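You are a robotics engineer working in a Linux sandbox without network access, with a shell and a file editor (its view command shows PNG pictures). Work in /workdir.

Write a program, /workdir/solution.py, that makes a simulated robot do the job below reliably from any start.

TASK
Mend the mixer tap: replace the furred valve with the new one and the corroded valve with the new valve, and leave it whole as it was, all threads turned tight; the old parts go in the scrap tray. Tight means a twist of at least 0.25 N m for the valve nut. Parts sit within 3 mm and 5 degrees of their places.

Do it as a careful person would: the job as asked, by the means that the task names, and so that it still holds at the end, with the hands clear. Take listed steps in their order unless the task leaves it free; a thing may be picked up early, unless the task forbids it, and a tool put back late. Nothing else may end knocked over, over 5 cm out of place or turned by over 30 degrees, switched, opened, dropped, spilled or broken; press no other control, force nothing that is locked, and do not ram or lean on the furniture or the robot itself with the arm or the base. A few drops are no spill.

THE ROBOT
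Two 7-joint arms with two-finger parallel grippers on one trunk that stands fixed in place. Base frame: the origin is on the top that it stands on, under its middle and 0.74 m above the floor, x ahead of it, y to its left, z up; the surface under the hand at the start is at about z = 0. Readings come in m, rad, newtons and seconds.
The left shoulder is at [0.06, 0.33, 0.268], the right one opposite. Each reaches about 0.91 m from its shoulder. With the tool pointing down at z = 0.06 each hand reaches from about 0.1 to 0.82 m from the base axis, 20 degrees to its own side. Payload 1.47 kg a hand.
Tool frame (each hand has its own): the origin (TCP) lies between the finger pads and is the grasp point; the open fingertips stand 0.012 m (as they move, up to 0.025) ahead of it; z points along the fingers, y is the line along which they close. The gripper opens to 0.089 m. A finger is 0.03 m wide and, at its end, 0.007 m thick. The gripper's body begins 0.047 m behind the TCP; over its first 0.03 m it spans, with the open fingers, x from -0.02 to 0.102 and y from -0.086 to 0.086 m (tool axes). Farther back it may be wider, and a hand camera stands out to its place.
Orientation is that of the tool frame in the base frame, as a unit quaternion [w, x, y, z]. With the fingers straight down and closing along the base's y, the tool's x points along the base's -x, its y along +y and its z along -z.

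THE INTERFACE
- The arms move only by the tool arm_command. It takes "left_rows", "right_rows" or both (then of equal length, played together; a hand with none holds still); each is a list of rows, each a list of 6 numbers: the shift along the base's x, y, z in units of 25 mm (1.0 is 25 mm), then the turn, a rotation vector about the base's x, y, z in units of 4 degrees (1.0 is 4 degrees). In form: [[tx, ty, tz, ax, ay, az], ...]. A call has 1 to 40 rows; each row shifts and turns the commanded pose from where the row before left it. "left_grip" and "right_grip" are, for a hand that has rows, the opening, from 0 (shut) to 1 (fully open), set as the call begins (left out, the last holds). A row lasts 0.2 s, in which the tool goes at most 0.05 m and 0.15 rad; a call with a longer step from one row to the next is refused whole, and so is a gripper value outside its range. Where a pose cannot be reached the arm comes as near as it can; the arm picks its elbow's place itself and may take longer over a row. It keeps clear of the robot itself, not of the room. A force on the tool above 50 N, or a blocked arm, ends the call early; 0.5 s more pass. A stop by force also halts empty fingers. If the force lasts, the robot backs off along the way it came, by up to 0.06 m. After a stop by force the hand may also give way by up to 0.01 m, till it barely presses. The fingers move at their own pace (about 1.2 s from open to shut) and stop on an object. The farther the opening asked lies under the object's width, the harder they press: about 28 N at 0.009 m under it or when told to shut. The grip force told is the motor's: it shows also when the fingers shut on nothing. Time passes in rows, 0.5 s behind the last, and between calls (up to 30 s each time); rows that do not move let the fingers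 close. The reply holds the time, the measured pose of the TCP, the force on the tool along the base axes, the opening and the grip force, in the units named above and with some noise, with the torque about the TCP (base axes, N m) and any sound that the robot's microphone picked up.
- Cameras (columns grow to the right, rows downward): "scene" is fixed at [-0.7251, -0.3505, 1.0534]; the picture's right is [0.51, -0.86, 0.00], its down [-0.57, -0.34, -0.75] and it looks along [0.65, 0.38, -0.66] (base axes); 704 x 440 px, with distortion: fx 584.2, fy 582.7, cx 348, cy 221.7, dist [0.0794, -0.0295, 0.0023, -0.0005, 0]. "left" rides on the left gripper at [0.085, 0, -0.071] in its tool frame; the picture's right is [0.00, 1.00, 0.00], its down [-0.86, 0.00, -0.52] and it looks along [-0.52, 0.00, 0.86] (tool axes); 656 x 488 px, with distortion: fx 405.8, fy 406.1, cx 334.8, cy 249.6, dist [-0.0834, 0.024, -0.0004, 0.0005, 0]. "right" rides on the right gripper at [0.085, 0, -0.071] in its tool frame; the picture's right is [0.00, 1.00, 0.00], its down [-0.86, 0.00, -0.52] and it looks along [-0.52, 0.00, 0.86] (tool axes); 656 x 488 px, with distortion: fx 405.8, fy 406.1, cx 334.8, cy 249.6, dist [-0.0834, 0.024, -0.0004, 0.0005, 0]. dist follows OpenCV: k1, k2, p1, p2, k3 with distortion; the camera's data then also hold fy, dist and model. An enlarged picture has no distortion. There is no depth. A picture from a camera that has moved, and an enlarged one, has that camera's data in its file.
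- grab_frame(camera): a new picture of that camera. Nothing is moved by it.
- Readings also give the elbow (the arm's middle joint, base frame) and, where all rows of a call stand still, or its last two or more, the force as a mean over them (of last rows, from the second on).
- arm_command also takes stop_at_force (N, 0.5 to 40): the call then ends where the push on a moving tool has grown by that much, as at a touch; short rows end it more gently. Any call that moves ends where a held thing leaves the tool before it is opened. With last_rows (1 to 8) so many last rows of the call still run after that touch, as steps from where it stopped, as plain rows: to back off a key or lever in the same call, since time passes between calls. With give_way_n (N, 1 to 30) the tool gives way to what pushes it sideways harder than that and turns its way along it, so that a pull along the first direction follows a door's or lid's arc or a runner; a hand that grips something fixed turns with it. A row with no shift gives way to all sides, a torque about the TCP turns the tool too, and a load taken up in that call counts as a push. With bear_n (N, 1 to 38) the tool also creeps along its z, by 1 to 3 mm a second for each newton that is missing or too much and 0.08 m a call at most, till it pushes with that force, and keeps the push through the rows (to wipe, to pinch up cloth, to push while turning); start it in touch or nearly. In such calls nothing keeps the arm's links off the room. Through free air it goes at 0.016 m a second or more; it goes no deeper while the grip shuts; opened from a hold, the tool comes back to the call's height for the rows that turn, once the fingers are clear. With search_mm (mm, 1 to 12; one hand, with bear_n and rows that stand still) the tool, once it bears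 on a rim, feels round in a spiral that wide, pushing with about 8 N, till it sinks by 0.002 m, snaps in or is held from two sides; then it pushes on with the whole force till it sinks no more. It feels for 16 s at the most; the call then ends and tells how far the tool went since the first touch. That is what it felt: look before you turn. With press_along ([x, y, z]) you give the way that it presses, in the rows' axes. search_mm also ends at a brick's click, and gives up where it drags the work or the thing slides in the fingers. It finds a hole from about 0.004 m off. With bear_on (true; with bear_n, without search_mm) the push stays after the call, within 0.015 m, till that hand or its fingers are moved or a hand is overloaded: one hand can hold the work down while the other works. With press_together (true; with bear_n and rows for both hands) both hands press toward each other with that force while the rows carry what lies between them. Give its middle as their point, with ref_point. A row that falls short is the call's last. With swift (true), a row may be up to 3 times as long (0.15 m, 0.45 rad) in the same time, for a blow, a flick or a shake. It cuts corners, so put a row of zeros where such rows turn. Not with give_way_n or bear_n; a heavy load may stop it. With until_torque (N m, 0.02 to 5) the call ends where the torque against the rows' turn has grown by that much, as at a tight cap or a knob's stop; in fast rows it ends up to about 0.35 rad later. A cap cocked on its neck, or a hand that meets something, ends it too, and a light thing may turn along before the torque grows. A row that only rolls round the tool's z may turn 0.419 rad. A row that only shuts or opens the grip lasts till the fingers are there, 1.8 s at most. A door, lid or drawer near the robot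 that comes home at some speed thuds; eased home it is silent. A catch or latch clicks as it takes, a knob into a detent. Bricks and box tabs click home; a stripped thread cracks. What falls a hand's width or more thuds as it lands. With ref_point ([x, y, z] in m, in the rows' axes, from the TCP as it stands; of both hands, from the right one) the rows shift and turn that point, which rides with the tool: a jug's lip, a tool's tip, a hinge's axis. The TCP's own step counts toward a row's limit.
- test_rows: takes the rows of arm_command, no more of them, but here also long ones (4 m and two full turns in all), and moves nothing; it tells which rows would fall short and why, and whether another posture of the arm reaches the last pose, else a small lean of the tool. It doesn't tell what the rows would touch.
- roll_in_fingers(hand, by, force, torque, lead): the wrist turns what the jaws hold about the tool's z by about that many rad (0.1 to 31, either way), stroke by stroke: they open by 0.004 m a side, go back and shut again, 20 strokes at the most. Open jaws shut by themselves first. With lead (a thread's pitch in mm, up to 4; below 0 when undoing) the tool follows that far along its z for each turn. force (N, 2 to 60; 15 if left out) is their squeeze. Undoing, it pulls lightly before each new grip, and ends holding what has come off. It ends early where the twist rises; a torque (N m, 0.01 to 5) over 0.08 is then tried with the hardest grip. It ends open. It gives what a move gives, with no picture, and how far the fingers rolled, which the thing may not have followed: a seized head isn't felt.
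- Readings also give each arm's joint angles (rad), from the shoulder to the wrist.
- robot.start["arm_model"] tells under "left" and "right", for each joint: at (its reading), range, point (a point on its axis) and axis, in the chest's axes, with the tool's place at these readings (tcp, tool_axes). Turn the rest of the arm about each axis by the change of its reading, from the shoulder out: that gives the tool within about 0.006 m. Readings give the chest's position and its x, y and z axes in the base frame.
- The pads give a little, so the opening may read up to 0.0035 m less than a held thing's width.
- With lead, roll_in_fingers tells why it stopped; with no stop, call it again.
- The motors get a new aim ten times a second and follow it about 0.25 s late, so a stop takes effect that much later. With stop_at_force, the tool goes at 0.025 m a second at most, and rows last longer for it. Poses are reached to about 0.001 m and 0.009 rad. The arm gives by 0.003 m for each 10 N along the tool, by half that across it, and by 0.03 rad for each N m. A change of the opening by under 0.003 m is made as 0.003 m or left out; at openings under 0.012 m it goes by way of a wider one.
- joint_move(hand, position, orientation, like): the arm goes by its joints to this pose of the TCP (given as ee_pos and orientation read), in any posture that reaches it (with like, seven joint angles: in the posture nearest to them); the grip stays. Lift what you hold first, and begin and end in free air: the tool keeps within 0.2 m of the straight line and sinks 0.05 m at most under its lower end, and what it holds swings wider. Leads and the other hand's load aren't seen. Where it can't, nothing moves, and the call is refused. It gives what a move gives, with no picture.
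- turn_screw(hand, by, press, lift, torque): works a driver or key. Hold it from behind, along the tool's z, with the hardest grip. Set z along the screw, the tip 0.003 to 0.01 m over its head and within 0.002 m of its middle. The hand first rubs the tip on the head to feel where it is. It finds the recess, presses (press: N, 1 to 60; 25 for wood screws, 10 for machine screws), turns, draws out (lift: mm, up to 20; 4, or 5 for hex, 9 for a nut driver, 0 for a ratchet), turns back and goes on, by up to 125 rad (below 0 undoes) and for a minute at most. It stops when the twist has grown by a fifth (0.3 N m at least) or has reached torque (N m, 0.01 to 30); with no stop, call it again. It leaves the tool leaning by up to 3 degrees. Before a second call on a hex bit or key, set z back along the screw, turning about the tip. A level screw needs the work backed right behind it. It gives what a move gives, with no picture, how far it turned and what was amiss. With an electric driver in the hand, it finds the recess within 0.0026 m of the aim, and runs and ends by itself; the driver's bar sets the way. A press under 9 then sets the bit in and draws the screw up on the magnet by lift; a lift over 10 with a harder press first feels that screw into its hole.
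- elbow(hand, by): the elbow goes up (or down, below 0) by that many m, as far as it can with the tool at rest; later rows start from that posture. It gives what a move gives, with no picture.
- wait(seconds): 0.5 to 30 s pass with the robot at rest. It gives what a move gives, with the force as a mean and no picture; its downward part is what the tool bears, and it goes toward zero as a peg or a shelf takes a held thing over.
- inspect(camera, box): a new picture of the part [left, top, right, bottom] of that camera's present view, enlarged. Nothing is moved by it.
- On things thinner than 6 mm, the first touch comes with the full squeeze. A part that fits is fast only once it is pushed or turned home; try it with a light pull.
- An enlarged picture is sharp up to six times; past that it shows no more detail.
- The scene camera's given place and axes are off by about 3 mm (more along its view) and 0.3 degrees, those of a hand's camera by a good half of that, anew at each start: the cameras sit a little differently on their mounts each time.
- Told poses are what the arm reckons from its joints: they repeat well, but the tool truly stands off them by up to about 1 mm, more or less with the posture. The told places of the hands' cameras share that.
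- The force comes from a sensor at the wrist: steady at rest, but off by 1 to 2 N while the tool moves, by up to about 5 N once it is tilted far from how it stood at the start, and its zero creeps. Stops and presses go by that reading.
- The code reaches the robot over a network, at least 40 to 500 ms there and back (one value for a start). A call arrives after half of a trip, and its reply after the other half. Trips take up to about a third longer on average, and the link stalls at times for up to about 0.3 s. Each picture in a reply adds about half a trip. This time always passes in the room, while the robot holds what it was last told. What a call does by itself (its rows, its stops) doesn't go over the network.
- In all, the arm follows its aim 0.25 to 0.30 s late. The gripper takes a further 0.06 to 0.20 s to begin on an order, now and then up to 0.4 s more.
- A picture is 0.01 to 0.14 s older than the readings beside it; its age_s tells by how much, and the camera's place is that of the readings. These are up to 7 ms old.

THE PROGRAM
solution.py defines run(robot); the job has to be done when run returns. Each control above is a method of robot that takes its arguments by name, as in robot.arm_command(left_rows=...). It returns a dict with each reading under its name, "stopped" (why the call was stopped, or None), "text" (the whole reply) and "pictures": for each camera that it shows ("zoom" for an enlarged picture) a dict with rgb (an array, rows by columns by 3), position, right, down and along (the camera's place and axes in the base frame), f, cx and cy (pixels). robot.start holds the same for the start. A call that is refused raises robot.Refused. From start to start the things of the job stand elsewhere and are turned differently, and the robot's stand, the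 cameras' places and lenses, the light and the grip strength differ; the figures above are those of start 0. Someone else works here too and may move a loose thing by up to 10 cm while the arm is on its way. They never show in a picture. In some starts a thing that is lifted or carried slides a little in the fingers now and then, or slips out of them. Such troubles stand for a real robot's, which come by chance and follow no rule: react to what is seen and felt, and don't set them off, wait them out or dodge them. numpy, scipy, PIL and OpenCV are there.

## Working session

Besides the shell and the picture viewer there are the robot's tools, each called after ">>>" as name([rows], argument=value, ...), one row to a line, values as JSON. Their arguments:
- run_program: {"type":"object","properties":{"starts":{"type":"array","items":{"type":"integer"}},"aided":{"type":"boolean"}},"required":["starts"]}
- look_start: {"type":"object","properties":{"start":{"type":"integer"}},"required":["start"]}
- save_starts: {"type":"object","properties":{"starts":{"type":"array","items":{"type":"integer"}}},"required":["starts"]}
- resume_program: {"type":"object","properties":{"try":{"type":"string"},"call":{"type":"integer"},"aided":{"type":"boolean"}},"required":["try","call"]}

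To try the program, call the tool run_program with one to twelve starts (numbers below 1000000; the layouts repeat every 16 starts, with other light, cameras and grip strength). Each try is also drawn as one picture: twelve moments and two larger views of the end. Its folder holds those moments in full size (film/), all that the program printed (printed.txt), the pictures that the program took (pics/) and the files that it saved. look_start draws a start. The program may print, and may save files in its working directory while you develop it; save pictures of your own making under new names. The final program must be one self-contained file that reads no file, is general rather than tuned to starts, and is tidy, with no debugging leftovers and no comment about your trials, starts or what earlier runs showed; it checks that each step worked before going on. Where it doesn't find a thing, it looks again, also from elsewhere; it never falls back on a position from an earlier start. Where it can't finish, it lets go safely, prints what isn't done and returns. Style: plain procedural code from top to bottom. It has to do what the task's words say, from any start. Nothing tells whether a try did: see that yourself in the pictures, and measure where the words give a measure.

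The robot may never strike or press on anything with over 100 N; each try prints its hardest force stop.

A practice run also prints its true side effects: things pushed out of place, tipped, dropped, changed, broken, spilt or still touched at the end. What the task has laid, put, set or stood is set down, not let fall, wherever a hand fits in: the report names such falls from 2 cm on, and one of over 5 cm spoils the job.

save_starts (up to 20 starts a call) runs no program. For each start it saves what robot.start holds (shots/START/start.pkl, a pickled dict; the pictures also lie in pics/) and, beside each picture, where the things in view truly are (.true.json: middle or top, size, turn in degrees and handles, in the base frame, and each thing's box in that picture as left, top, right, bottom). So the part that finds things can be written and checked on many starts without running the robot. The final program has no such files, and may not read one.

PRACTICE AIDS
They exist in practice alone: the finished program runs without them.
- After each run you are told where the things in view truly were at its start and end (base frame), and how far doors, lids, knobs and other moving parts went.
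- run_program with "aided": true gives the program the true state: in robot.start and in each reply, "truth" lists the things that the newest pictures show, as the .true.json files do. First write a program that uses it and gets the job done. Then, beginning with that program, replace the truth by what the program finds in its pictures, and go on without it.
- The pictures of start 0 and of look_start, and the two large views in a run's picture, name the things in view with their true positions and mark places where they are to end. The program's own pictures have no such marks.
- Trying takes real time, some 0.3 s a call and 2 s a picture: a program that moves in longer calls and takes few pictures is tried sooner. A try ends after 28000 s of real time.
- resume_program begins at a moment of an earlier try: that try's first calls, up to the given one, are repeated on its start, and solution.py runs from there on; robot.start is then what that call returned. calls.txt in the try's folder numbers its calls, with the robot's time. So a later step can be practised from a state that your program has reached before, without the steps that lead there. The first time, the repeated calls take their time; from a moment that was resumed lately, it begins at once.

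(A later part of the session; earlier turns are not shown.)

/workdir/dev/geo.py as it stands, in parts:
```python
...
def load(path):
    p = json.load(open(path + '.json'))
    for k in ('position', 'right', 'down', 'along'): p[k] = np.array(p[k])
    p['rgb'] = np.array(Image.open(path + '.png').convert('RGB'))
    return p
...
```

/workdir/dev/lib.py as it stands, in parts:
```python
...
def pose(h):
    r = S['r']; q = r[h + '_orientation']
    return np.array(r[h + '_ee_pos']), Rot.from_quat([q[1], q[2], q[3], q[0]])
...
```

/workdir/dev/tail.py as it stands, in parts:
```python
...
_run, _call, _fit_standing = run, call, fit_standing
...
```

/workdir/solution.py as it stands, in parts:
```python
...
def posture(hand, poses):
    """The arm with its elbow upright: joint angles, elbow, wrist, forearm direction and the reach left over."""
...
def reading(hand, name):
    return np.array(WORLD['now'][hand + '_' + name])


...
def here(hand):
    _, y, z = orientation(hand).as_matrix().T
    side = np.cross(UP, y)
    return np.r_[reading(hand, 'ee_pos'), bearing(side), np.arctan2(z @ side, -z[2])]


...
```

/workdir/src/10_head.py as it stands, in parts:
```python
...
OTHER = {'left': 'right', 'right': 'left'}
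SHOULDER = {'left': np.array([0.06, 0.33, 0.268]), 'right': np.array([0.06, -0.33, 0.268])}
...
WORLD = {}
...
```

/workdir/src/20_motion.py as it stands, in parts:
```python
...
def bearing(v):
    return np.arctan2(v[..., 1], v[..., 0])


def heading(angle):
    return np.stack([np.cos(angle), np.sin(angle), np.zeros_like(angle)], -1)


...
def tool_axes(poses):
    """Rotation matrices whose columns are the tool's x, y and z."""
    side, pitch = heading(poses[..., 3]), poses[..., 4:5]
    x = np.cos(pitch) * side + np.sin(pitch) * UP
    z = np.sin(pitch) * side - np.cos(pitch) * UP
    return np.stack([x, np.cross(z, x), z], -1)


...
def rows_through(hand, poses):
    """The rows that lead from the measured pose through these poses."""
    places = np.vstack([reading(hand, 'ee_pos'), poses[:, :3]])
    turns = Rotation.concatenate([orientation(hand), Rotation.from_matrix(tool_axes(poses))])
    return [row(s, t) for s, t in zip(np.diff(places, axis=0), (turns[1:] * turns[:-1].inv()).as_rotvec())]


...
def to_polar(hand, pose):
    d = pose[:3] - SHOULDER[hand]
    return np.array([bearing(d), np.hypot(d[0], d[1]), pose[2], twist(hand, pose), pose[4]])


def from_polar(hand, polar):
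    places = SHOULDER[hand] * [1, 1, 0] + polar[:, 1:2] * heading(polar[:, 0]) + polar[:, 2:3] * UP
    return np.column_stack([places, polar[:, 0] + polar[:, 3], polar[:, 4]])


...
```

```bash
cd /workdir && cat src/40_task.py; cat dev/tail.py; cat build.sh
```

```text
# ---------------------------------------------------------------- taking and setting down

def jaw_gap(kind):
    return KINDS[kind]['width'] + 0.016


def grip_poses(kind, foot, yaws, pitch=0.0):
    """Poses that hold a standing part with the pads' lowest corner at the kind's height."""
    poses = np.column_stack([np.tile(foot, (len(yaws), 1)), yaws, np.full(len(yaws), pitch)])
    height = KINDS[kind]['pad'] + 0.012 * np.cos(pitch) + 0.015 * abs(np.sin(pitch))
    return backed(shifted(poses, height * UP), 0.013)


def hovering(kind, poses):
    """From here the camera has the top of a part in the middle of its picture."""
    return backed(poses, HOVER + length(kind) - KINDS[kind]['pad'] - 0.025)


def lifted(foot, poses):
    """Straight up, until a part is clear of the column or of the tray's rim."""
    return shifted(poses, (CAP_HEIGHT + 0.015 - foot[2] if foot[2] > 0.08 else 0.045) * UP)


def stances(hand, kind, foot, pitch=0.0, yaws=None):
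    """Costs and poses for holding a part that stands at this foot, the best first."""
    poses = grip_poses(kind, foot, WORLD['tap_yaw'] + np.arange(24) * np.pi / 12 if yaws is None else yaws, pitch)
    sight = [(*(CAMERA * share + (1 - share) * HOVER * UP), 0.004) for share in (0.2, 0.4, 0.6)]
    cost = (cramp(clearances(hand, poses, jaw_gap(kind), spare=foot))
            + cramp(clearances(hand, lifted(foot, poses), jaw_gap(kind), spare=foot))
            + cramp(clearances(hand, hovering(kind, poses), jaw_gap(kind), sight, spare=foot))
            + 0.05 * np.abs(twist(hand, poses)) + 0.03 * np.abs(twist(hand, poses) - twist(hand, here(hand)))
            + np.where(np.abs(twist(hand, poses)) < MAX_TWIST, 3 * abs(pitch), np.inf))
    return [(cost[i], poses[i]) for i in np.argsort(cost) if cost[i] < np.inf]


def least_cost(hand, kind, foot, pitch=0.0):
    return min((cost for cost, _ in stances(hand, kind, foot, pitch)), default=np.inf)


def flats(part):
    """The yaws to hold a part at: a head by its flats, a round part anyhow."""
    return None if part['yaw'] is None else part['yaw'] + np.arange(8) * np.pi / 4


def feel_down(hand, goal, force):
    """Move to the goal, slowly at the end, until something is met. Returns how far short it stopped."""
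    short = np.inf
    for _ in range(4):
        start = here(hand)
        way = np.linalg.norm(goal[:3] - start[:3])
        marks = np.r_[np.arange(way - 0.005, 0.014, -0.005), np.arange(min(way - 0.001, 0.014), 0, -0.0012), 0] / way
        poses = shifted(np.tile(goal, (len(marks), 1)), marks[:, None] * (start[:3] - goal[:3]))
        stopped = play(hand, rows_through(hand, poses), stop_at_force=force)['stopped']
        before, short = short, np.linalg.norm(goal[:3] - here(hand)[:3])
        if not stopped or short < 0.009 or before - short < 0.0015:
            break
    return short


def close_on(hand, part, pose):
    """Move onto a part, shut the jaws and note how it sits in them."""
    kind, start = part['kind'], here(hand)
    if feel_down(hand, pose, 6) < 0.003:
        settle(hand, pose)
        if abs(set_jaws(hand, 0) - KINDS[kind]['width']) < 0.005:
            axes = orientation(hand).as_matrix()
            grasp = (part['foot'] - here(hand)[:3]) @ axes * [1, 0, 1]
            part.update(place='hand', grasp=grasp, lean=part['axis'] @ axes * [1, 0, 1])
            WORLD['held'][hand] = part
            return
        set_jaws(hand, jaw_gap(kind))
    straight(hand, start)
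    part['place'] = 'lost'
    raise Lost('the %s was not between the fingers' % part['name'])


def let_go(hand, place, height):
    """Open the jaws on a part that rests at this height."""
    part = WORLD['held'].pop(hand)
    foot = here(hand)[:3] + orientation(hand).apply(part['grasp'])
    part.update(place=place, foot=np.r_[foot[:2], height], axis=UP)
    if part['kind'] == 'head':
        part['yaw'] = here(hand)[3]
    set_jaws(hand, jaw_gap(part['kind']))


def holding_pose(part, foot, yaw):
    """The pose that brings a held part upright to this foot."""
    pose = np.r_[foot, yaw, np.arctan2(part['lean'][0], -part['lean'][2])]
    return shifted(pose, -tool_axes(pose) @ part['grasp'])


def go_over(hand, part, pitch):
    """Hover over a standing part with open jaws. Returns the pose that will hold it."""
    for _, pose in stances(hand, part['kind'], part['foot'], pitch, flats(part))[:4]:
        if travel(hand, hovering(part['kind'], pose), jaw_gap(part['kind']), then=[pose, lifted(part['foot'], pose)]):
            return pose
    raise Trouble('the %s hand cannot reach the %s' % (hand, part['name']))


def pick_up(hand, part, pitch=0.0):
    """Take a part from the bench, where a last look shows it."""
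    pose = go_over(hand, part, pitch)
    foot, score = fit_standing(snap(hand), part, part['foot'], 0.025)
    if score < GOOD_FIT[part['kind']] or apart(foot, part['foot']) > 0.012:
        part['place'] = 'lost'
        raise Lost('the %s is not where it was' % part['name'])
    pose = shifted(pose, foot - part['foot'])
    part['foot'] = foot
    straight(hand, hovering(part['kind'], pose))
    close_on(hand, part, pose)
    straight(hand, lifted(foot, pose))


def carry_over(hand, foot, yaws=None):
    """Bring the held part over this foot. Returns the pose that will set it there, or None."""
    part = WORLD['held'][hand]
    pitch = holding_pose(part, foot, 0)[4]
    for _, stance in stances(hand, part['kind'], foot, pitch, yaws)[:4]:
        pose = holding_pose(part, foot, stance[3])
        if travel(hand, lifted(foot, pose), then=[pose]):
            return pose
    return None


def set_down(hand, pose, place, height):
    """Lower the held part until it stands, let go and draw back."""
    part = WORLD['held'][hand]
    feel_down(hand, shifted(pose, -0.005 * UP), 3)
    let_go(hand, place, height)
    straight(hand, hovering(part['kind'], here(hand)))


def free_spots(hands, kind, near):
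    """Bare places on the bench that these (hand, pitch) pairs all reach with ease, the nearest first."""
    ground = map_points()
    spots = ground[(WORLD['bare'] > 0.04) & on_bench(ground, 0.08)]
    cost = apart(spots, near) + 3 * np.maximum(0.1 - room_gap(spots + 0.005 * UP), 0)
    for hand, _ in hands:
        cost += 2 * np.maximum(np.abs(apart(spots, SHOULDER[hand]) - 0.45) - 0.13, 0)
    for _ in range(25):
        if len(spots) == 0 or cost.min() == np.inf:
            break
        spot = spots[cost.argmin()]
        cost[apart(spots, spot) < 0.04] = np.inf
        if room_gap(spot[None] + 0.005 * UP)[0] > 0.05 and all(least_cost(h, kind, spot, p) < np.inf for h, p in hands):
            yield spot


def park(hand, near, also=()):
    """Stand the held part on a bare place near a point, where the pairs `also` can take it as well."""
    part = WORLD['held'][hand]
    pitch = holding_pose(part, near, 0)[4]
    for spot in free_spots([(hand, pitch), *also], part['kind'], near):
        for _, stance in stances(hand, part['kind'], spot, pitch)[:1]:
            pose = holding_pose(part, spot, stance[3])
            if not travel(hand, backed(pose, 0.15), then=[lifted(spot, pose), pose]):
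                continue
            if bare_reach(snap(hand), spot[None, None])[0, 0] > 0.02:
                straight(hand, lifted(spot, pose))
                return set_down(hand, pose, 'bench', 0.0)
    raise Trouble('there is no free place for the %s' % part['name'])


# ---------------------------------------------------------------- finding a part again

def seek(part):
    """Look for a part round where it was last known, then further out."""
    centre, eyes = part['foot'] * [1, 1, 0], []
    for offset in [np.zeros(3)] * 2 + list(0.2 * heading(np.arange(6) * np.pi / 3)):
        picture = view(centre + offset, 0.33, eyes)
        if picture is None:
            continue
        eyes.append(picture['position'])
        foot, score = fit_standing(picture, part, centre + offset, 0.13)
        if score > GOOD_FIT[part['kind']]:
            part.update(foot=foot, place='bench', axis=UP, yaw=None)
            return
    raise Trouble('the %s was not found again' % part['name'])


def persist(step, *arguments):
    """Do a step; whenever it loses a part, find that part and do the step again."""
    for _ in range(8):
        try:
            for part in WORLD['parts']:
                if part['place'] == 'lost':
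                    seek(part)
            return step(*arguments)
        except Lost as loss:
            print(loss)
    raise Trouble('parts keep getting lost')


# ---------------------------------------------------------------- work at a column

def seat_point(column, kind):
    return column['axis'] + KINDS[kind]['seat'] * UP


def turning_yaws(hand, axis):
    """The longest run of yaws, in rising order, through which the hand can turn the nut."""
    yaws = bearing(axis - SHOULDER[hand]) + np.linspace(-1, 1, 29) * (MAX_TWIST - 0.3)
    foot = axis + KINDS['nut']['seat'] * UP
    gaps = clearances(hand, grip_poses('nut', foot, yaws), jaw_gap('nut'), spare=axis)
    labels, count = ndimage.label(np.where(gaps.min(1) > 0.003, gaps[:, :4].min(1) < 1, False) & (cramp(gaps) < cramp(gaps).min() + 0.6))
    return max((yaws[labels == label] for label in range(1, count + 1)), key=len, default=yaws[:0])


def choose_hand(axis):
    """The hand that has most room at this column."""
    def cost(hand):
        room = sum(least_cost(hand, kind, axis + KINDS[kind]['seat'] * UP) for kind in ('head', 'nut', 'valve'))
        return room + 12 / max(len(turning_yaws(hand, axis)) - 3, 1e-3) + 3 * abs(apart(axis, SHOULDER[hand]) - 0.4)
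    hand = min(HANDS, key=cost)
    if cost(hand) > 100:
        raise Trouble('neither hand can work at this column')
    return hand


def measure_column(hand, head):
    """See the cap from three sides: that gives the column's axis, and the error of the camera's place."""
    WORLD['camera_error'][hand] = np.zeros(3)
    poses = [hovering('head', pose) for _, pose in stances(hand, 'head', head['foot'])]
    poses.sort(key=lambda pose: twist(hand, pose) * np.sign(-twist(hand, here(hand)) or 1))
    feet, sides = [], []
    for pose in [poses[i * (len(poses) - 1) // 8] for i in (1, 4, 7)]:
        if travel(hand, pose, jaw_gap('head')):
            foot, score = fit_standing(snap(hand), head, head['foot'], 0.012)
            if score > GOOD_FIT['head']:
                feet.append(complex(*foot[:2]))
                sides.append(np.exp(1j * here(hand)[3]))
    if len(feet) < 2:
        raise Trouble('the %s was not seen from close by' % head['name'])
    axis, error = np.linalg.lstsq(np.column_stack([np.ones(len(sides)), sides]), np.array(feet), rcond=None)[0]
    WORLD['camera_error'][hand] = np.array([error.real, -error.imag, 0])
    head['foot'][:2] = axis.real, axis.imag
    return head['foot'] * [1, 1, 0]


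def pull_off(hand, part, pitch=0.0):
    """Draw a part straight up off its column."""
    foot = part['foot']
    pose = go_over(hand, part, pitch)
    close_on(hand, part, pose)
    straight(hand, shifted(pose, 0.012 * UP), step=0.003)
    straight(hand, lifted(foot, pose), step=0.012)


def turn(hand, angle, step, rise=0.0, after=(), **options):
    """Turn the tool about the upright. Returns the reply and the angle that it turned."""
    before, count = twist(hand, here(hand)), int(abs(angle) / step) + 1
    reply = play(hand, [row(rise / count * UP, angle / count * UP)] * count + list(after), **options)
    return reply, twist(hand, here(hand)) - before


def regrip_nut(hand, nut, yaw, height):
    """Let go of the nut, turn back to this yaw and take it again at this height. Returns the bare hand's force."""
    set_jaws(hand, KINDS['nut']['width'] + 0.008)
    pose = grip_poses('nut', nut['foot'] * [1, 1, 0] + height * UP, [yaw])[0]
    turn(hand, twist(hand, pose) - twist(hand, here(hand)), 0.38)
    straight(hand, pose)
    force = reading(hand, 'force')[2]
    if abs(set_jaws(hand, 0) - KINDS['nut']['width']) > 0.004:
        raise Trouble('the nut is not between the fingers')
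    return force


def unscrew(hand, nut):
    """Undo the nut stroke by stroke, with a light pull after each, and lift it off."""
    yaws, seat = turning_yaws(hand, nut['foot'] * [1, 1, 0]), nut['foot']
    pose = grip_poses('nut', seat, yaws[:1])[0]
    if not travel(hand, lifted(seat, pose), jaw_gap('nut'), then=[pose]) or feel_down(hand, pose, 6) > 0.003:
        raise Trouble('the nut cannot be reached')
    stroke, turns = yaws[-1] - yaws[0], 0.0
    while turns < 9:
        height = seat[2] + THREAD_PITCH * min(turns, 3.5)
        bare = regrip_nut(hand, nut, yaws[0], height)
        turn(hand, stroke, 0.26, THREAD_PITCH * stroke / (2 * np.pi), [row(0.0015 * UP)] * 2 + [STILL] * 2)
        turns += stroke / (2 * np.pi)
        if bare - reading(hand, 'force')[2] < 3.5:
            grasp = np.array([0, 0, KINDS['nut']['pad'] + 0.025])
            nut.update(place='hand', grasp=grasp, lean=-UP)
            WORLD['held'][hand] = nut
            straight(hand, lifted(seat, np.r_[pose[:3], here(hand)[3], 0]), step=0.012)
            return
    raise Trouble('the nut does not come off')


def put_on(hand, column, yaws=None):
    """Lower the held part onto its column. Returns how far over its seat it came to rest."""
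    part = WORLD['held'][hand]
    kind = KINDS[part['kind']]
    pose = carry_over(hand, seat_point(column, part['kind']), yaws)
    if pose is None:
        raise Trouble('the column cannot be reached with the %s' % part['name'])
    above = shifted(pose, (kind['entry'] + 0.003 - kind['seat']) * UP)
    settle(hand, np.r_[pose[:2], here(hand)[2:]])
    if feel_down(hand, above, 5) < 0.002:
        settle(hand, above)
        feel_down(hand, shifted(pose, -0.003 * UP), 8)
    if here(hand)[2] - pose[2] > kind['entry'] - kind['seat'] - 0.007:
        play(hand, [STILL] * 3, bear_n=8, search_mm=5)
        feel_down(hand, np.r_[here(hand)[:2], pose[2] - 0.003, here(hand)[3:]], 8)
    return here(hand)[2] - pose[2]


def screw_on(hand, nut, column):
    """Run the held nut down its thread and tighten it."""
    yaws = turning_yaws(hand, column['axis'])
    if put_on(hand, column, yaws[-1:]) > 0.008:
        raise Trouble('the nut does not go onto its thread')
    del WORLD['held'][hand]
    nut.update(place='tap', foot=seat_point(column, 'nut'))
    stroke = yaws[-1] - yaws[0]
    reply, angle = turn(hand, -stroke, 0.26, bear_n=4)
    turns = -angle / (2 * np.pi)
    while turns < 8:
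        regrip_nut(hand, nut, yaws[-1], nut['foot'][2] + THREAD_PITCH * max(3 - turns, 0))
        reply, angle = turn(hand, -stroke, 0.2, -THREAD_PITCH * stroke / (2 * np.pi), until_torque=0.15)
        turns -= angle / (2 * np.pi)
        if reply['stopped']:
            break
    set_jaws(hand, KINDS['nut']['width'] + 0.008)
    regrip_nut(hand, nut, (yaws[0] + yaws[-1]) / 2, nut['foot'][2])
    for _ in range(12):
        turn(hand, -0.012, 0.1, after=[STILL])
        if reading(hand, 'wrist_torque')[2] > TIGHT:
            break
    print('nut: %.1f turns, %.2f N m' % (turns, reading(hand, 'wrist_torque')[2]))
    set_jaws(hand, jaw_gap('nut'))
    straight(hand, lifted(nut['foot'], here(hand)))


def press_home(hand, head):
    """Press on the cap with shut fingers, then try the head with a light pull."""
    grip = grip_poses('head', head['foot'], [here(hand)[3]])[0]
    over = np.r_[grip[:2], CAP_HEIGHT + 0.025 + 0.012, grip[3:]]
    straight(hand, over)
    set_jaws(hand, 0)
    play(hand, [row(-0.001 * UP)] * 30, stop_at_force=35)
    straight(hand, over)
    set_jaws(hand, jaw_gap('head'))
    straight(hand, grip, step=0.01)
    set_jaws(hand, 0)
    for _ in range(3):
        play(hand, [row(0.0007 * UP), STILL, STILL])
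    set_jaws(hand, jaw_gap('head'))
    straight(hand, hovering('head', grip))


# ---------------------------------------------------------------- the steps

def strip(hand, part):
    """Take a part off the column and stand it on the bench."""
    if part['place'] == 'tap':
        near = part['foot']
        unscrew(hand, part) if part['kind'] == 'nut' else pull_off(hand, part)
        park(hand, near)


def tray_spots():
    """Places on the tray's floor that are clear of what is in it."""
    middle, yaw = WORLD['tray']
    spots = [middle + a * heading(yaw) + b * heading(yaw + np.pi / 2) + TRAY_FLOOR * UP
             for a in (-0.03, 0.03, 0) for b in (0, -0.018, 0.018)]
    return [spot for spot in spots if all(apart(spot, part['foot']) > 0.035 for part in WORLD['parts'] if part['place'] == 'tray')]


def tray_plan(hand, pitch):
    """The cost of the best place in the tray for this hand and pitch, and that place."""
    return min(((least_cost(hand, 'valve', spot, pitch) + 0.5 * (index >= 6) + 0.2 * (index % 3 > 0), spot)
                for index, spot in enumerate(tray_spots())), key=lambda plan: plan[0], default=(np.inf, None))


def see_tray(hand, pitch):
    """With the valve in hand, look at the tray and follow it if it has been moved."""
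    middle, yaw = WORLD['tray']
    _, spot = tray_plan(hand, pitch)
    for _, stance in stances(hand, 'valve', spot, pitch)[:4]:
        if travel(hand, backed(stance, 0.17)):
            tray = spot_tray(snap(hand))
            if tray:
                WORLD['tray'] = tray
                return
    raise Trouble('the tray was not found again')


def scrap(hand, valve):
    """Stand an old valve in the tray, by way of the bench where no one grip will do for both ends."""
    while valve['place'] != 'tray':
        hands = [hand] if valve['place'] == 'tap' else HANDS
        takes = {(h, p): least_cost(h, 'valve', valve['foot'], p) for h in hands for p in PITCHES}
        sets = {(h, p): tray_plan(h, p)[0] for h in HANDS for p in PITCHES}
        taker, setter = min(takes, key=takes.get), min(sets, key=sets.get)
        both = min(takes, key=lambda pair: takes[pair] + sets[pair])
        if takes[taker] + sets[setter] == np.inf:
            raise Trouble('the %s cannot be brought to the tray' % valve['name'])
        if takes[both] + sets[both] < takes[taker] + sets[setter] + 6:
            taker = setter = both
        near = valve['foot']
        (pull_off if valve['place'] == 'tap' else pick_up)(taker[0], valve, taker[1])
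        if taker != setter:
            park(taker[0], near, [setter])
            continue
        see_tray(*setter)
        pose = carry_over(setter[0], tray_plan(*setter)[1])
        if pose is None:
            raise Trouble('the tray is out of reach')
        set_down(setter[0], pose, 'tray', TRAY_FLOOR)


def fetch(hand, part, column):
    """Take a part in an upright grip; where this hand cannot, have it brought nearer first."""
    takes = {(h, p): least_cost(h, part['kind'], part['foot'], p) for h in HANDS for p in PITCHES}
    helper = min(takes, key=takes.get)
    if takes[helper] == np.inf:
        raise Trouble('the %s is out of reach' % part['name'])
    if takes[hand, 0] > takes[helper] + 6:
        pick_up(helper[0], part, helper[1])
        park(helper[0], column['axis'], [(hand, 0.0)])
    pick_up(hand, part)


def fit(hand, part, column):
    """Put a part on the column and make it fast."""
    fetch(hand, part, column)
    kind = part['kind']
    if kind == 'nut':
        return screw_on(hand, part, column)
    yaws = None
    if kind == 'head':
        yaws = [column['head_yaw']]
    if put_on(hand, column, yaws) > 0.005:
        raise Trouble('the %s does not go home' % part['name'])
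    let_go(hand, 'tap', KINDS[kind]['seat'])
    part['foot'] = seat_point(column, kind)
    if kind == 'head':
        return press_home(hand, part)
    straight(hand, lifted(part['foot'], here(hand)))


def mend(name, colour, u):
    """Strip one column, change its valve and build it up again."""
    axis = tap_point(u, 0)
    hand = choose_hand(axis)
    head = new_part('head', name + ' head', axis + KINDS['head']['seat'] * UP, 'tap', colour)
    head['yaw'] = WORLD['tap_yaw']
    column = dict(axis=measure_column(hand, head))
    column['head_yaw'] = head['yaw'] = stances(hand, 'head', head['foot'], 0.0, flats(head))[0][1][3]
    shroud, nut, old = (new_part(kind, name + ' ' + label, seat_point(column, kind), 'tap')
                        for kind, label in (('shroud', 'shroud'), ('nut', 'nut'), ('valve', 'old valve')))
    for part in (head, shroud, nut):
        persist(strip, hand, part)
    persist(scrap, hand, old)
    if not spare_valves():
        raise Trouble('no new valve was found')
    new = min(spare_valves(), key=lambda valve: min(least_cost(hand, 'valve', valve['foot']), 20) + apart(valve['foot'], axis))
    for part in (new, nut, shroud, head):
        persist(fit, hand, part, column)


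def run(robot):
    WORLD.clear()
    WORLD.update(robot=robot, now=dict(robot.start), parts=[], held={}, camera_error={})
    try:
        survey([find_tap()], 2)
        if 'tray' not in WORLD:
            raise Trouble('the scrap tray was not found')
        mend('hot', 'red', -COLUMN_PITCH / 2)
        mend('cold', 'blue', COLUMN_PITCH / 2)
    except Trouble as trouble:
        print('not finished:', trouble)


# ---- dev only
import pickle as _pk, time as _tm, sys as _sys, traceback as _tb
_run, _call, _fit_standing = run, call, fit_standing
_LOG = []; _T = {'truth': []}
def _who():
    f = _sys._getframe(2); names = []
    while f and len(names) < 9:
        n = f.f_code.co_name
        if n in ('_run', 'run'): break
        if n not in ('play', 'call', '<listcomp>', '<genexpr>', 'persist', 'mend', '_w', 'follow', 'swing'): names.append(n)
        f = f.f_back
    return '<'.join(names[:4])
def _near(foot, kind):
    c = [t for t in _T['truth'] if 'centre' in t and kind in t['name'] and 'block' not in t['name']]
    return min(c, key=lambda t: np.linalg.norm(np.array(t['centre']) - foot - length(kind) / 2 * UP), default=None)
def call(name, **a):
    n = len(_LOG) + 1
    try: r = _call(name, **a)
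    except Exception as e:
        _LOG.append(dict(name=name, args=a, refused=str(e))); print('  %d %s REFUSED %s' % (n, name, e)); raise
    if r.get('truth'): _T['truth'] = r['truth']
    _LOG.append(dict(name=name, args=a, who=_who(), reply={k: v for k, v in r.items() if k != 'pictures'},
                     held={h: {k: v for k, v in p.items()} for h, p in WORLD['held'].items()}, parts=[dict(p) for p in WORLD['parts']] if name == 'grab_frame' else None))
    note = ' | '.join(l for l in r['text'].split('\n') if not l.startswith(('left_', 'right_', 't:', 'chest', 'left joints', 'right joints')))
    if name == 'test_rows':
        if 'short' in r['text']: print('  %d test %s' % (n, r['text'][:230]))
    elif name in ('grab_frame', 'inspect'): print('  %d pic %s %s' % (n, a['camera'], _who()))
    else:
        h = a.get('hand') or ('left' if 'left_rows' in a else 'right'); p = here(h)
        print('  %d %s %.0f %s [%.4f %.4f %.4f %.0f %.0f] j3 %.2f F%s Tz %.2f op %.4f g %.0f %s %s' % (n, h[0], r.get('t', 0), 'JM' if name == 'joint_move' else len(a.get(h + '_rows', [])), *p[:3], *np.degrees(p[3:]), reading(h, 'joint angles')[2], reading(h, 'force').tolist(), reading(h, 'wrist_torque')[2], reading(h, 'opening'), reading(h, 'grasp_force'), _who(), note[:150]))
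    return r
def fit_standing(picture, part, foot, reach):
    f, s = _fit_standing(picture, part, foot, reach)
    if 'name' in part:
        t = _near(f, part['kind'])
        print('   FIT', part['name'], f.round(4), 'score %.2f' % s, 'truth', t and (t['name'], t['centre'], t['tilt']))
    return f, s
def _inhand(hand, tag):
    part = WORLD['held'].get(hand)
    if not part: return
    call('grab_frame', camera=hand); axes = orientation(hand).as_matrix(); p = here(hand)[:3]
    t = _near(p + axes @ part['grasp'], part['kind'])
    if t: print('   INHAND', tag, part['name'], 'true mid', (1000 * (np.array(t['centre']) - p) @ axes).round(1), 'thought', (1000 * (part['grasp'] + part['lean'] * length(part['kind']) / 2)).round(1), 'tilt', t['tilt'], t['name'])
def _after(name, tag):
    f = globals()[name]
    def _w(hand, *a, **k):
        r = f(hand, *a, **k); _inhand(hand, tag); return r
    globals()[name] = _w
def run(robot):
    np.set_printoptions(suppress=True, linewidth=200, precision=4)
    if robot.start.get('truth') and DEV_INHAND:
        _after('close_on', 'gripped'); _after('carry_over', 'arrived')
    try:
        _run(robot)
    except Exception:
        _tb.print_exc(file=_sys.stdout)
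    _pk.dump(dict(log=_LOG, start={k: v for k, v in robot.start.items() if k != 'pictures'}, world={k: v for k, v in WORLD.items() if k not in ('robot', 'clutter')}), open('log.pkl', 'wb'))
    print('cpu %.0f' % _tm.process_time()); print(' ' * 2500)
DEV_INHAND = True
#!/bin/sh
cd /workdir
if [ "$1" = final ]; then cat src/*.py > solution.py; else cat src/*.py dev/tail.py $2 > solution.py; fi
python3 -c "import solution"
```

```bash
cd /workdir && cat > dev/b1.py <<'E'
import pickle,sys,numpy as np
sys.path.insert(0,'.')
import solution as S
np.set_printoptions(suppress=True,precision=3,linewidth=200)
D=pickle.load(open('runs/021_start3/log.pkl','rb'))
L=D['log']; W=S.WORLD; W.update(D['world'])
print(L[299]['reply']['text'])
print(S.here('left'),S.here('right'),S.reading('left','joint angles'),S.reading('left','elbow'),S.reading('right','elbow'))
rows=np.array(L[297]['args']['right_rows'])
p=S.here('right')[:3]+np.cumsum(rows[:,:3],0)*0.025
print(p[:12])
print(S.posture('left',S.here('left')[None])[:3])
E
python3 dev/b1.py; sed -n '1,50p' runs/021_start3/printed.txt | cut -c1-150; ls runs/021_start3 runs/021_start3/film
```

```text
right hand would fall short: row 7 (row 7: the arm would meet the other arm; short by 0.02 m and 0.0 rad; no clear posture reaches the last pose from here; it does with the tool turned by [0.14, 0.227, 0.0] rad about the base axes)
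[ 0.061  0.799  0.38   0.411 -0.004] [0.118 0.17  0.074 1.043 0.002] [-1.497 -0.01  -0.068  1.616 -0.003  1.539 -1.157] [0.06  0.379 0.562] [ 0.081 -0.187  0.528]
[[0.118 0.17  0.074]
 [0.118 0.17  0.108]
 [0.118 0.17  0.143]
 [0.118 0.17  0.177]
 [0.118 0.17  0.211]
 [0.118 0.17  0.246]
 [0.118 0.17  0.28 ]
 [0.115 0.143 0.28 ]
 [0.112 0.117 0.28 ]]
(array([[-1.567, -0.012, -0.   ,  1.618, -0.004,  1.537, -1.156]]), array([[0.06 , 0.379, 0.562]]), array([[0.061, 0.724, 0.627]]))
  2 l 2 4 [0.3408 0.1387 0.3798 -180 -0] j3 -0.13 F[0.4, 0.1, 0.2] Tz 0.01 op 0.0888 g 0 make_room<travel<view<find_tap 
  3 l 4 JM [0.3889 0.2423 0.3796 -129 0] j3 -0.01 F[0.0, -0.1, 0.2] Tz 0.00 op 0.0888 g 0 make_room<travel<view<find_tap 
  5 l 5 2 [0.3879 0.2420 0.3802 -130 -0] j3 -0.01 F[0.1, 0.1, 0.0] Tz 0.00 op 0.0888 g 0 make_room<travel<view<find_tap 
  6 r 7 JM [0.2283 -0.0645 0.4275 180 -0] j3 0.01 F[0.1, -0.1, -0.1] Tz 0.00 op 0.0888 g 0 travel<view<find_tap 
  8 r 10 8 [0.2353 -0.0555 0.3960 180 31] j3 -0.22 F[-0.2, 0.3, -0.5] Tz 0.00 op 0.0888 g 0 travel<view<find_tap 
  9 pic right snap<view<find_tap
  11 l 12 3 [0.3491 0.2517 0.3799 -130 0] j3 -0.01 F[0.4, 0.5, 0.3] Tz 0.01 op 0.0888 g 0 make_room<travel<view<survey 
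  12 l 14 JM [0.3317 0.4573 0.3806 -89 -0] j3 0.00 F[0.0, 0.2, 0.3] Tz 0.00 op 0.0888 g 0 make_room<travel<view<survey 
  13 l 16 JM [0.1873 0.6013 0.3801 -50 0] j3 -0.05 F[0.2, 0.1, 0.1] Tz 0.01 op 0.0888 g 0 make_room<travel<view<survey 
  14 l 18 JM [-0.0175 0.6191 0.3803 -10 0] j3 -0.06 F[0.6, 0.2, 0.4] Tz 0.02 op 0.0888 g 0 make_room<travel<view<survey 
  16 l 22 11 [-0.0899 0.8907 0.3795 -10 0] j3 -0.09 F[0.3, 0.2, 0.4] Tz 0.00 op 0.0888 g 0 make_room<travel<view<survey 
  18 r 24 6 [0.3026 0.0495 0.3958 180 0] j3 -0.04 F[0.1, 0.2, 0.0] Tz 0.00 op 0.0888 g 0 travel<view<survey 
  19 r 28 JM [0.1644 0.1076 0.3962 30 -0] j3 0.04 F[0.0, 0.0, -0.3] Tz 0.00 op 0.0888 g 0 travel<view<survey 
  21 r 31 9 [0.2062 0.2807 0.3715 30 16] j3 0.08 F[-0.2, 0.2, 0.1] Tz 0.00 op 0.0888 g 0 travel<view<survey 
  22 pic right snap<view<survey
  24 r 35 8 [0.1648 0.1074 0.3754 30 0] j3 0.10 F[-0.1, 0.0, -0.2] Tz 0.00 op 0.0888 g 0 travel<view<survey 
  25 r 36 JM [0.3291 0.0304 0.3749 -0 -0] j3 -0.07 F[0.0, 0.0, -0.2] Tz 0.00 op 0.0888 g 0 travel<view<survey 
  27 r 39 7 [0.4148 0.1513 0.3758 0 31] j3 0.02 F[-0.5, 0.2, -0.3] Tz -0.01 op 0.0888 g 0 travel<view<survey 
  28 pic right snap<view<survey
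  30 r 42 6 [0.3265 0.0321 0.3754 0 -0] j3 -0.03 F[-0.2, 0.1, -0.3] Tz 0.01 op 0.0888 g 0 travel<view<survey 
  31 r 44 JM [0.4638 -0.1308 0.3755 -30 -0] j3 0.01 F[-0.2, 0.5, -0.1] Tz 0.01 op 0.0888 g 0 travel<view<survey 
  33 r 48 8 [0.3625 -0.1827 0.3758 -30 31] j3 0.23 F[0.0, 0.2, 0.2] Tz -0.04 op 0.0888 g 0 travel<view<survey 
  34 pic right snap<view<survey
  36 r 50 6 [0.2895 -0.2178 0.3765 -30 0] j3 -0.04 F[0.0, 0.1, 0.1] Tz -0.01 op 0.0888 g 0 travel<view<survey 
  37 r 53 JM [0.3085 -0.2727 0.3756 30 0] j3 0.00 F[-0.1, 0.3, 0.0] Tz 0.00 op 0.0888 g 0 travel<view<survey 
  39 r 55 4 [0.3096 -0.2721 0.3430 30 1] j3 0.00 F[-0.2, 0.2, -0.1] Tz 0.00 op 0.0888 g 0 travel<view<survey 
  40 pic right snap<view<survey
  42 l 60 10 [-0.0152 0.6085 0.3808 -10 -0] j3 -0.06 F[0.1, 0.1, -0.1] Tz 0.00 op 0.0888 g 0 travel<view<survey 
  43 l 62 JM [0.1641 0.5984 0.3795 -50 -0] j3 -0.04 F[0.0, -0.2, 0.2] Tz -0.01 op 0.0888 g 0 travel<view<survey 
  44 l 64 JM [0.3020 0.4864 0.3797 -90 0] j3 0.00 F[-0.2, 0.2, -0.2] Tz 0.00 op 0.0888 g 0 travel<view<survey 
  46 l 66 8 [0.3017 0.4862 0.3758 -90 31] j3 -0.27 F[0.1, -0.5, 0.1] Tz -0.02 op 0.0888 g 0 travel<view<survey 
  47 pic left snap<view<survey
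  49 r 69 3 [0.3097 -0.2722 0.3761 30 0] j3 0.01 F[-0.3, 0.1, -0.2] Tz -0.01 op 0.0888 g 0 travel<view<survey 
  50 r 71 JM [0.2455 -0.5068 0.3750 -30 0] j3 0.01 F[-0.2, -0.1, -0.2] Tz 0.00 op 0.0888 g 0 travel<view<survey 
  52 r 74 7 [0.2728 -0.5314 0.3754 -30 31] j3 -0.07 F[-0.4, 0.2, 0.2] Tz -0.02 op 0.0888 g 0 travel<view<survey 
  53 pic right snap<view<survey
  55 l 77 6 [0.3120 0.4922 0.3757 -90 0] j3 -0.00 F[0.1, -0.2, 0.1] Tz 0.01 op 0.0888 g 0 travel<view<survey 
  56 l 79 JM [0.3442 0.2340 0.3765 -90 0] j3 -0.01 F[0.3, -0.2, -0.1] Tz 0.00 op 0.0888 g 0 travel<view<survey 
  58 l 82 12 [0.6327 0.1368 0.3754 -90 31] j3 -0.17 F[0.1, -0.7, 0.3] Tz -0.01 op 0.0888 g 0 travel<view<survey 
  59 pic left snap<view<survey
  61 r 86 10 [0.3000 -0.5713 0.3800 -31 0] j3 -0.03 F[-0.4, 0.3, 0.0] Tz 0.00 op 0.0888 g 0 make_room<travel<view<survey 
  63 l 90 10 [0.3447 0.2331 0.3747 -90 -0] j3 -0.00 F[0.4, -0.2, -0.3] Tz -0.01 op 0.0888 g 0 travel<view<survey 
  64 l 92 JM [0.2489 0.0961 0.3758 -120 -0] j3 0.01 F[0.5, -0.2, -0.1] Tz 0.00 op 0.0888 g 0 travel<view<survey 
  65 l 94 JM [0.0933 0.0319 0.3755 -150 -0] j3 0.02 F[0.3, -0.3, -0.1] Tz 0.00 op 0.0888 g 0 travel<view<survey 
  67 l 96 8 [0.0845 0.1173 0.3753 -150 31] j3 -0.29 F[0.4, -0.1, -0.6] Tz -0.02 op 0.0888 g 0 travel<view<survey 
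  68 pic left snap<view<survey
  70 l 100 7 [0.0994 -0.0082 0.3805 -150 -0] j3 0.03 F[0.2, -0.4, 0.3] Tz -0.01 op 0.0888 g 0 make_room<travel<measure_column 
  71 l 103 JM [0.3020 0.0918 0.3795 -111 -0] j3 0.01 F[0.4, -0.2, 0.3] Tz -0.01 op 0.0888 g 0 make_room<travel<measure_column 
  72 l 105 JM [0.3996 0.3302 0.3797 -66 0] j3 -0.01 F[0.3, -0.3, -0.1] Tz -0.01 op 0.0888 g 0 make_room<travel<measure_column 
  74 l 106 2 [0.4003 0.3294 0.3807 -66 0] j3 -0.01 F[0.3, -0.4, 0.1] Tz 0.00 op 0.0888 g 0 make_room<travel<measure_column 
runs/021_start3:
calls.txt
film
film.png
log.pkl
pics
printed.txt
solution.py

runs/021_start3/film:
00_0s.png
01_22s.png
02_48s.png
03_71s.png
04_97s.png
05_128s.png
06_174s.png
07_221s.png
08_279s.png
09_357s.png
10_444s.png
11_546s.png
```

```bash
cd /workdir && cat dev/geo.py | head -60; python3 - <<'E'
import json,glob
for s in (0,1,2,3,12):
    f=glob.glob(f'shots/{s}/pics/*scene*.true.json')[0]
    d=json.load(open(f))
    d=d if isinstance(d,list) else d.get('things',d)
    print(s)
    for t in d:
        print('  ',{k:v for k,v in t.items() if k!='box'})
    if s==1: break
E
```

```text
import numpy as np, cv2, json, pickle
from PIL import Image
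def load(path):
    p = json.load(open(path + '.json'))
    for k in ('position', 'right', 'down', 'along'): p[k] = np.array(p[k])
    p['rgb'] = np.array(Image.open(path + '.png').convert('RGB'))
    return p
def start(s): return pickle.load(open(f'/workdir/shots/{s}/start.pkl', 'rb'))
def things(s): return json.load(open(f'/workdir/shots/{s}/pics/000_scene.true.json'))['things']
def project(p, X):
    d = np.asarray(X, float) - p['position']; z = d @ p['along']
    x, y = d @ p['right'] / z, d @ p['down'] / z
    if 'dist' in p:
        k1, k2, p1, p2, k3 = p['dist']; r = x * x + y * y; g = 1 + r * (k1 + r * (k2 + r * k3))
        x, y = x * g + 2 * p1 * x * y + p2 * (r + 2 * x * x), y * g + p1 * (r + 2 * y * y) + 2 * p2 * x * y
    return np.stack([p['cx'] + p['f'] * x, p['cy'] + p.get('fy', p['f']) * y], -1), z
def warp(p, o, a, b, ra, rb, res, grid):
    A = np.arange(ra[0], ra[1], res); B = np.arange(rb[1], rb[0], -res)
    X = np.array(o) + A[None, :, None] * np.array(a) + B[:, None, None] * np.array(b)
    uv, z = project(p, X); uv[z < 0.02] = -10
    im = cv2.remap(p['rgb'], uv[..., 0].astype('f4'), uv[..., 1].astype('f4'), cv2.INTER_CUBIC)
    ov = im.copy()
    for g in np.arange(np.ceil(ra[0] / grid), ra[1] / grid) * grid:
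        x = int(round((g - ra[0]) / res)); cv2.line(ov, (x, 0), (x, len(B)), (0, 255, 0), 1); cv2.putText(im, '%d' % round(g * 1000), (x + 2, 12), 0, 0.35, (255, 255, 0)); cv2.putText(ov, '%d' % round(g * 1000), (x + 2, 12), 0, 0.35, (255, 255, 0))
    for g in np.arange(np.ceil(rb[0] / grid), rb[1] / grid) * grid:
        y = int(round((rb[1] - g) / res)); cv2.line(ov, (0, y), (len(A), y), (0, 255, 0), 1); cv2.putText(im, '%d' % round(g * 1000), (2, y - 2), 0, 0.35, (255, 255, 0)); cv2.putText(ov, '%d' % round(g * 1000), (2, y - 2), 0, 0.35, (255, 255, 0))
    return cv2.addWeighted(im, 0.65, ov, 0.35, 0)
def tapframe(s):
    t = {x['name']: x for x in things(s)}
    h, c = np.array(t['hot tap head']['centre']), np.array(t['cold tap head']['centre'])
    u = (c - h) / 0.18; o = (h + c) / 2; o[2] = 0
    return o, u, np.cross([0, 0, 1], u)
def sheet(ims, cols, path):
    w = max(i.shape[1] for i in ims); h = max(i.shape[0] for i in ims)
    W = np.zeros((h * ((len(ims) + cols - 1) // cols), w * cols, 3), 'u1')
    for k, i in enumerate(ims): W[(k // cols) * h:(k // cols) * h + i.shape[0], (k % cols) * w:(k % cols) * w + i.shape[1]] = i
    Image.fromarray(W).save(path)
0
   {'name': 'new valve', 'centre': [0.258, 0.363, 0.033], 'size': [0.024, 0.024, 0.066], 'yaw': -178.0, 'tilt': 0, 'foot_top_z': [0.0, 0.066]}
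   {'name': 'tap shroud', 'centre': [0.155, 0.19, 0.117], 'size': [0.047, 0.047, 0.03], 'yaw': -90.0, 'tilt': 0, 'foot_top_z': [0.102, 0.133]}
   {'name': 'tap shroud', 'centre': [0.155, 0.01, 0.117], 'size': [0.047, 0.047, 0.03], 'yaw': -90.0, 'tilt': 0, 'foot_top_z': [0.102, 0.133]}
   {'name': 'hot tap head', 'centre': [0.155, 0.19, 0.15], 'size': [0.042, 0.042, 0.033], 'yaw': -90.0, 'tilt': 0, 'foot_top_z': [0.134, 0.166]}
   {'name': 'cold tap head', 'centre': [0.155, 0.01, 0.15], 'size': [0.042, 0.042, 0.033], 'yaw': -90.0, 'tilt': 0, 'foot_top_z': [0.134, 0.166]}
   {'name': 'tap scrap', 'top': [0.058, -0.142, 0.004], 'size': [0.124, 0.094], 'yaw': -56.0}
   {'name': 'mixer tap leaflet', 'centre': [0.439, -0.085, 0.133], 'size': [0.42, 0.193, 0.265], 'yaw': -104.0, 'tilt': 0, 'foot_top_z': [0.0, 0.265]}
   {'name': 'valve block', 'centre': [0.155, 0.38, 0.008], 'size': [0.11, 0.05, 0.016], 'yaw': -90.0, 'tilt': 0, 'foot_top_z': [0.0, 0.016]}
1
   {'name': 'new valve', 'centre': [0.21, 0.177, 0.033], 'size': [0.024, 0.024, 0.066], 'yaw': -136.0, 'tilt': 0, 'foot_top_z': [0.0, 0.066]}
   {'name': 'tap shroud', 'centre': [0.205, -0.11, 0.117], 'size': [0.047, 0.047, 0.03], 'yaw': -90.0, 'tilt': 0, 'foot_top_z': [0.102, 0.133]}
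   {'name': 'new valve', 'centre': [0.27, -0.134, 0.033], 'size': [0.024, 0.024, 0.066], 'yaw': -26.0, 'tilt': 0, 'foot_top_z': [0.0, 0.066]}
   {'name': 'tap shroud', 'centre': [0.205, -0.29, 0.117], 'size': [0.047, 0.047, 0.03], 'yaw': -90.0, 'tilt': 0, 'foot_top_z': [0.102, 0.133]}
   {'name': 'hot tap head', 'centre': [0.205, -0.11, 0.15], 'size': [0.042, 0.042, 0.033], 'yaw': -90.0, 'tilt': 0, 'foot_top_z': [0.134, 0.166]}
   {'name': 'cold tap head', 'centre': [0.205, -0.29, 0.15], 'size': [0.042, 0.042, 0.033], 'yaw': -90.0, 'tilt': 0, 'foot_top_z': [0.134, 0.166]}
   {'name': 'tap scrap', 'top': [0.272, -0.543, 0.004], 'size': [0.124, 0.094], 'yaw': -95.0}
   {'name': 'valve block', 'centre': [0.205, 0.08, 0.008], 'size': [0.11, 0.05, 0.016], 'yaw': -90.0, 'tilt': 0, 'foot_top_z': [0.0, 0.016]}
```

View /workdir/runs/021_start3/film.png

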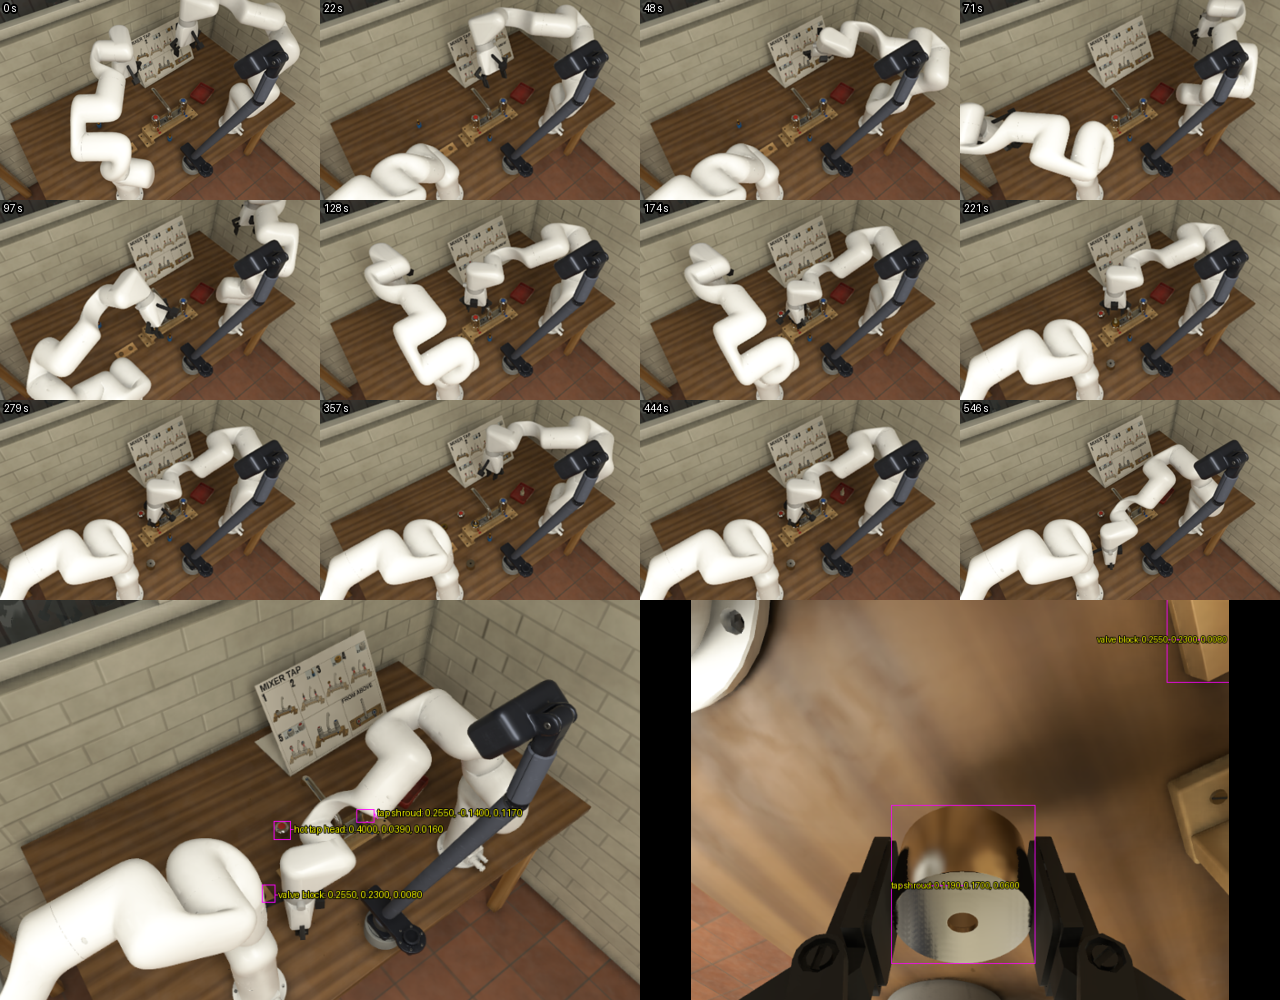

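```bash
cd /workdir && cat > dev/t3.py <<'E'

import re
def run(robot):
    WORLD.clear(); WORLD.update(robot=robot, now=dict(robot.start), parts=[], held={}, camera_error={})
    out = []
    def jm(hand, pose):
        q = np.roll(Rotation.from_matrix(tool_axes(pose)).as_quat(), 1)
        _call('joint_move', hand=hand, position=pose[:3].tolist(), orientation=q.tolist(), like=np.clip(posture(hand, pose[None])[0][0], -3.04, 3.04).tolist())
    def rest(hand, ang, r):
        s = 1 if hand == 'left' else -1
        a0 = to_polar(hand, here(hand))[0]
        for a in np.linspace(a0, s * np.radians(ang), 3)[1:]:
            jm(hand, from_polar(hand, np.array([[a, r, 0.40, 0, 0]]))[0])
    for idle, angs in (('left', (30, 60, 90, 120)), ('right', (60, 90))):
        busy = OTHER[idle]; s = 1 if idle == 'left' else -1
        rest(busy, 20, 0.34)
        rest(idle, 60, 0.34)
        for beta in (-50,):
          d = heading(np.radians(s * beta))
          for face in (0, 1):
            yaw = bearing(d) + np.pi * face
            p0 = np.r_[(SHOULDER[idle] + 0.27 * d)[:2], 0.40, yaw, 0]
            try: jm(busy, p0)
            except Exception as e: print('refused', e); continue
            for ang in angs:
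              for r in (0.34, 0.55):
                try: rest(idle, ang, r)
                except Exception as e: print('refused', e); continue
                res = []
                for z in (0.03, 0.08, 0.13, 0.18, 0.23, 0.28, 0.33, 0.38):
                    poses = np.tile(p0, (40, 1)); poses[:, 2] = z
                    dist = 0.27 - np.arange(40) * 0.005
                    poses[:, :2] = SHOULDER[idle][:2] + dist[:, None] * d[:2]
                    t = _call('test_rows', **{busy + '_rows': rows_through(busy, poses)})['text']
                    m = re.search(r'\(row (\d+): ([^;]*)', t)
                    res.append('%d%s' % (1000 * dist[int(m.group(1)) - 1], '' if 'other arm' in m.group(2) else '?') if m else '-')
                    if m: out.append(dict(idle=idle, ipose=here(idle), ij=reading(idle, 'joint angles'), pose=poses[int(m.group(1)) - 1], why=m.group(2)))
                print(idle, 'ang', ang, 'r', r, 'j2 %.2f j3 %.2f' % tuple(reading(idle, 'joint angles')[1:3]), 'face', face, ' '.join(res))
    _pk.dump(out, open('probe.pkl', 'wb'))
    print(set(o['why'] for o in out))
E
./build.sh dev/t3.py
```

```text
(no output)
```

>>> run_program(starts=[0], aided=true)

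```text
start 0: the program ran to its end; ended at 167 s after 97 calls; force stops 0; side effects: tap shroud hot is still touched; picture: runs/022_start0/film.png
truly, at the start (base frame, m): new valve middle [0.258, 0.363, 0.033], turned -178.0 degrees; tap shroud middle [0.155, 0.19, 0.117], turned -90.0 degrees; tap shroud middle [0.155, 0.01, 0.117], turned -90.0 degrees; hot tap head middle [0.155, 0.19, 0.15], turned -90.0 degrees; cold tap head middle [0.155, 0.01, 0.15], turned -90.0 degrees; tap scrap top [0.058, -0.142, 0.004], turned -56.0 degrees; mixer tap leaflet middle [0.439, -0.085, 0.133], turned -104.0 degrees; valve block middle [0.155, 0.38, 0.008], turned -90.0 degrees
truly, at the end (base frame, m): new valve middle [0.258, 0.363, 0.033], turned -178.0 degrees; tap shroud middle [0.155, 0.189, 0.117], turned -90.0 degrees; tap shroud middle [0.155, 0.01, 0.117], turned -90.0 degrees; hot tap head middle [0.3, 0.192, 0.016], turned -64.0 degrees; cold tap head middle [0.155, 0.01, 0.15], turned -90.0 degrees; furred valve middle [0.155, 0.19, 0.121], turned -90.0 degrees; tap scrap top [0.058, -0.142, 0.004], turned -56.0 degrees; valve block middle [0.155, 0.38, 0.008], turned -90.0 degrees; scrap tray middle [0.058, -0.142, 0.014], turned -56.0 degrees; mixer tap leaflet middle [0.439, -0.085, 0.133], turned -104.0 degrees
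```

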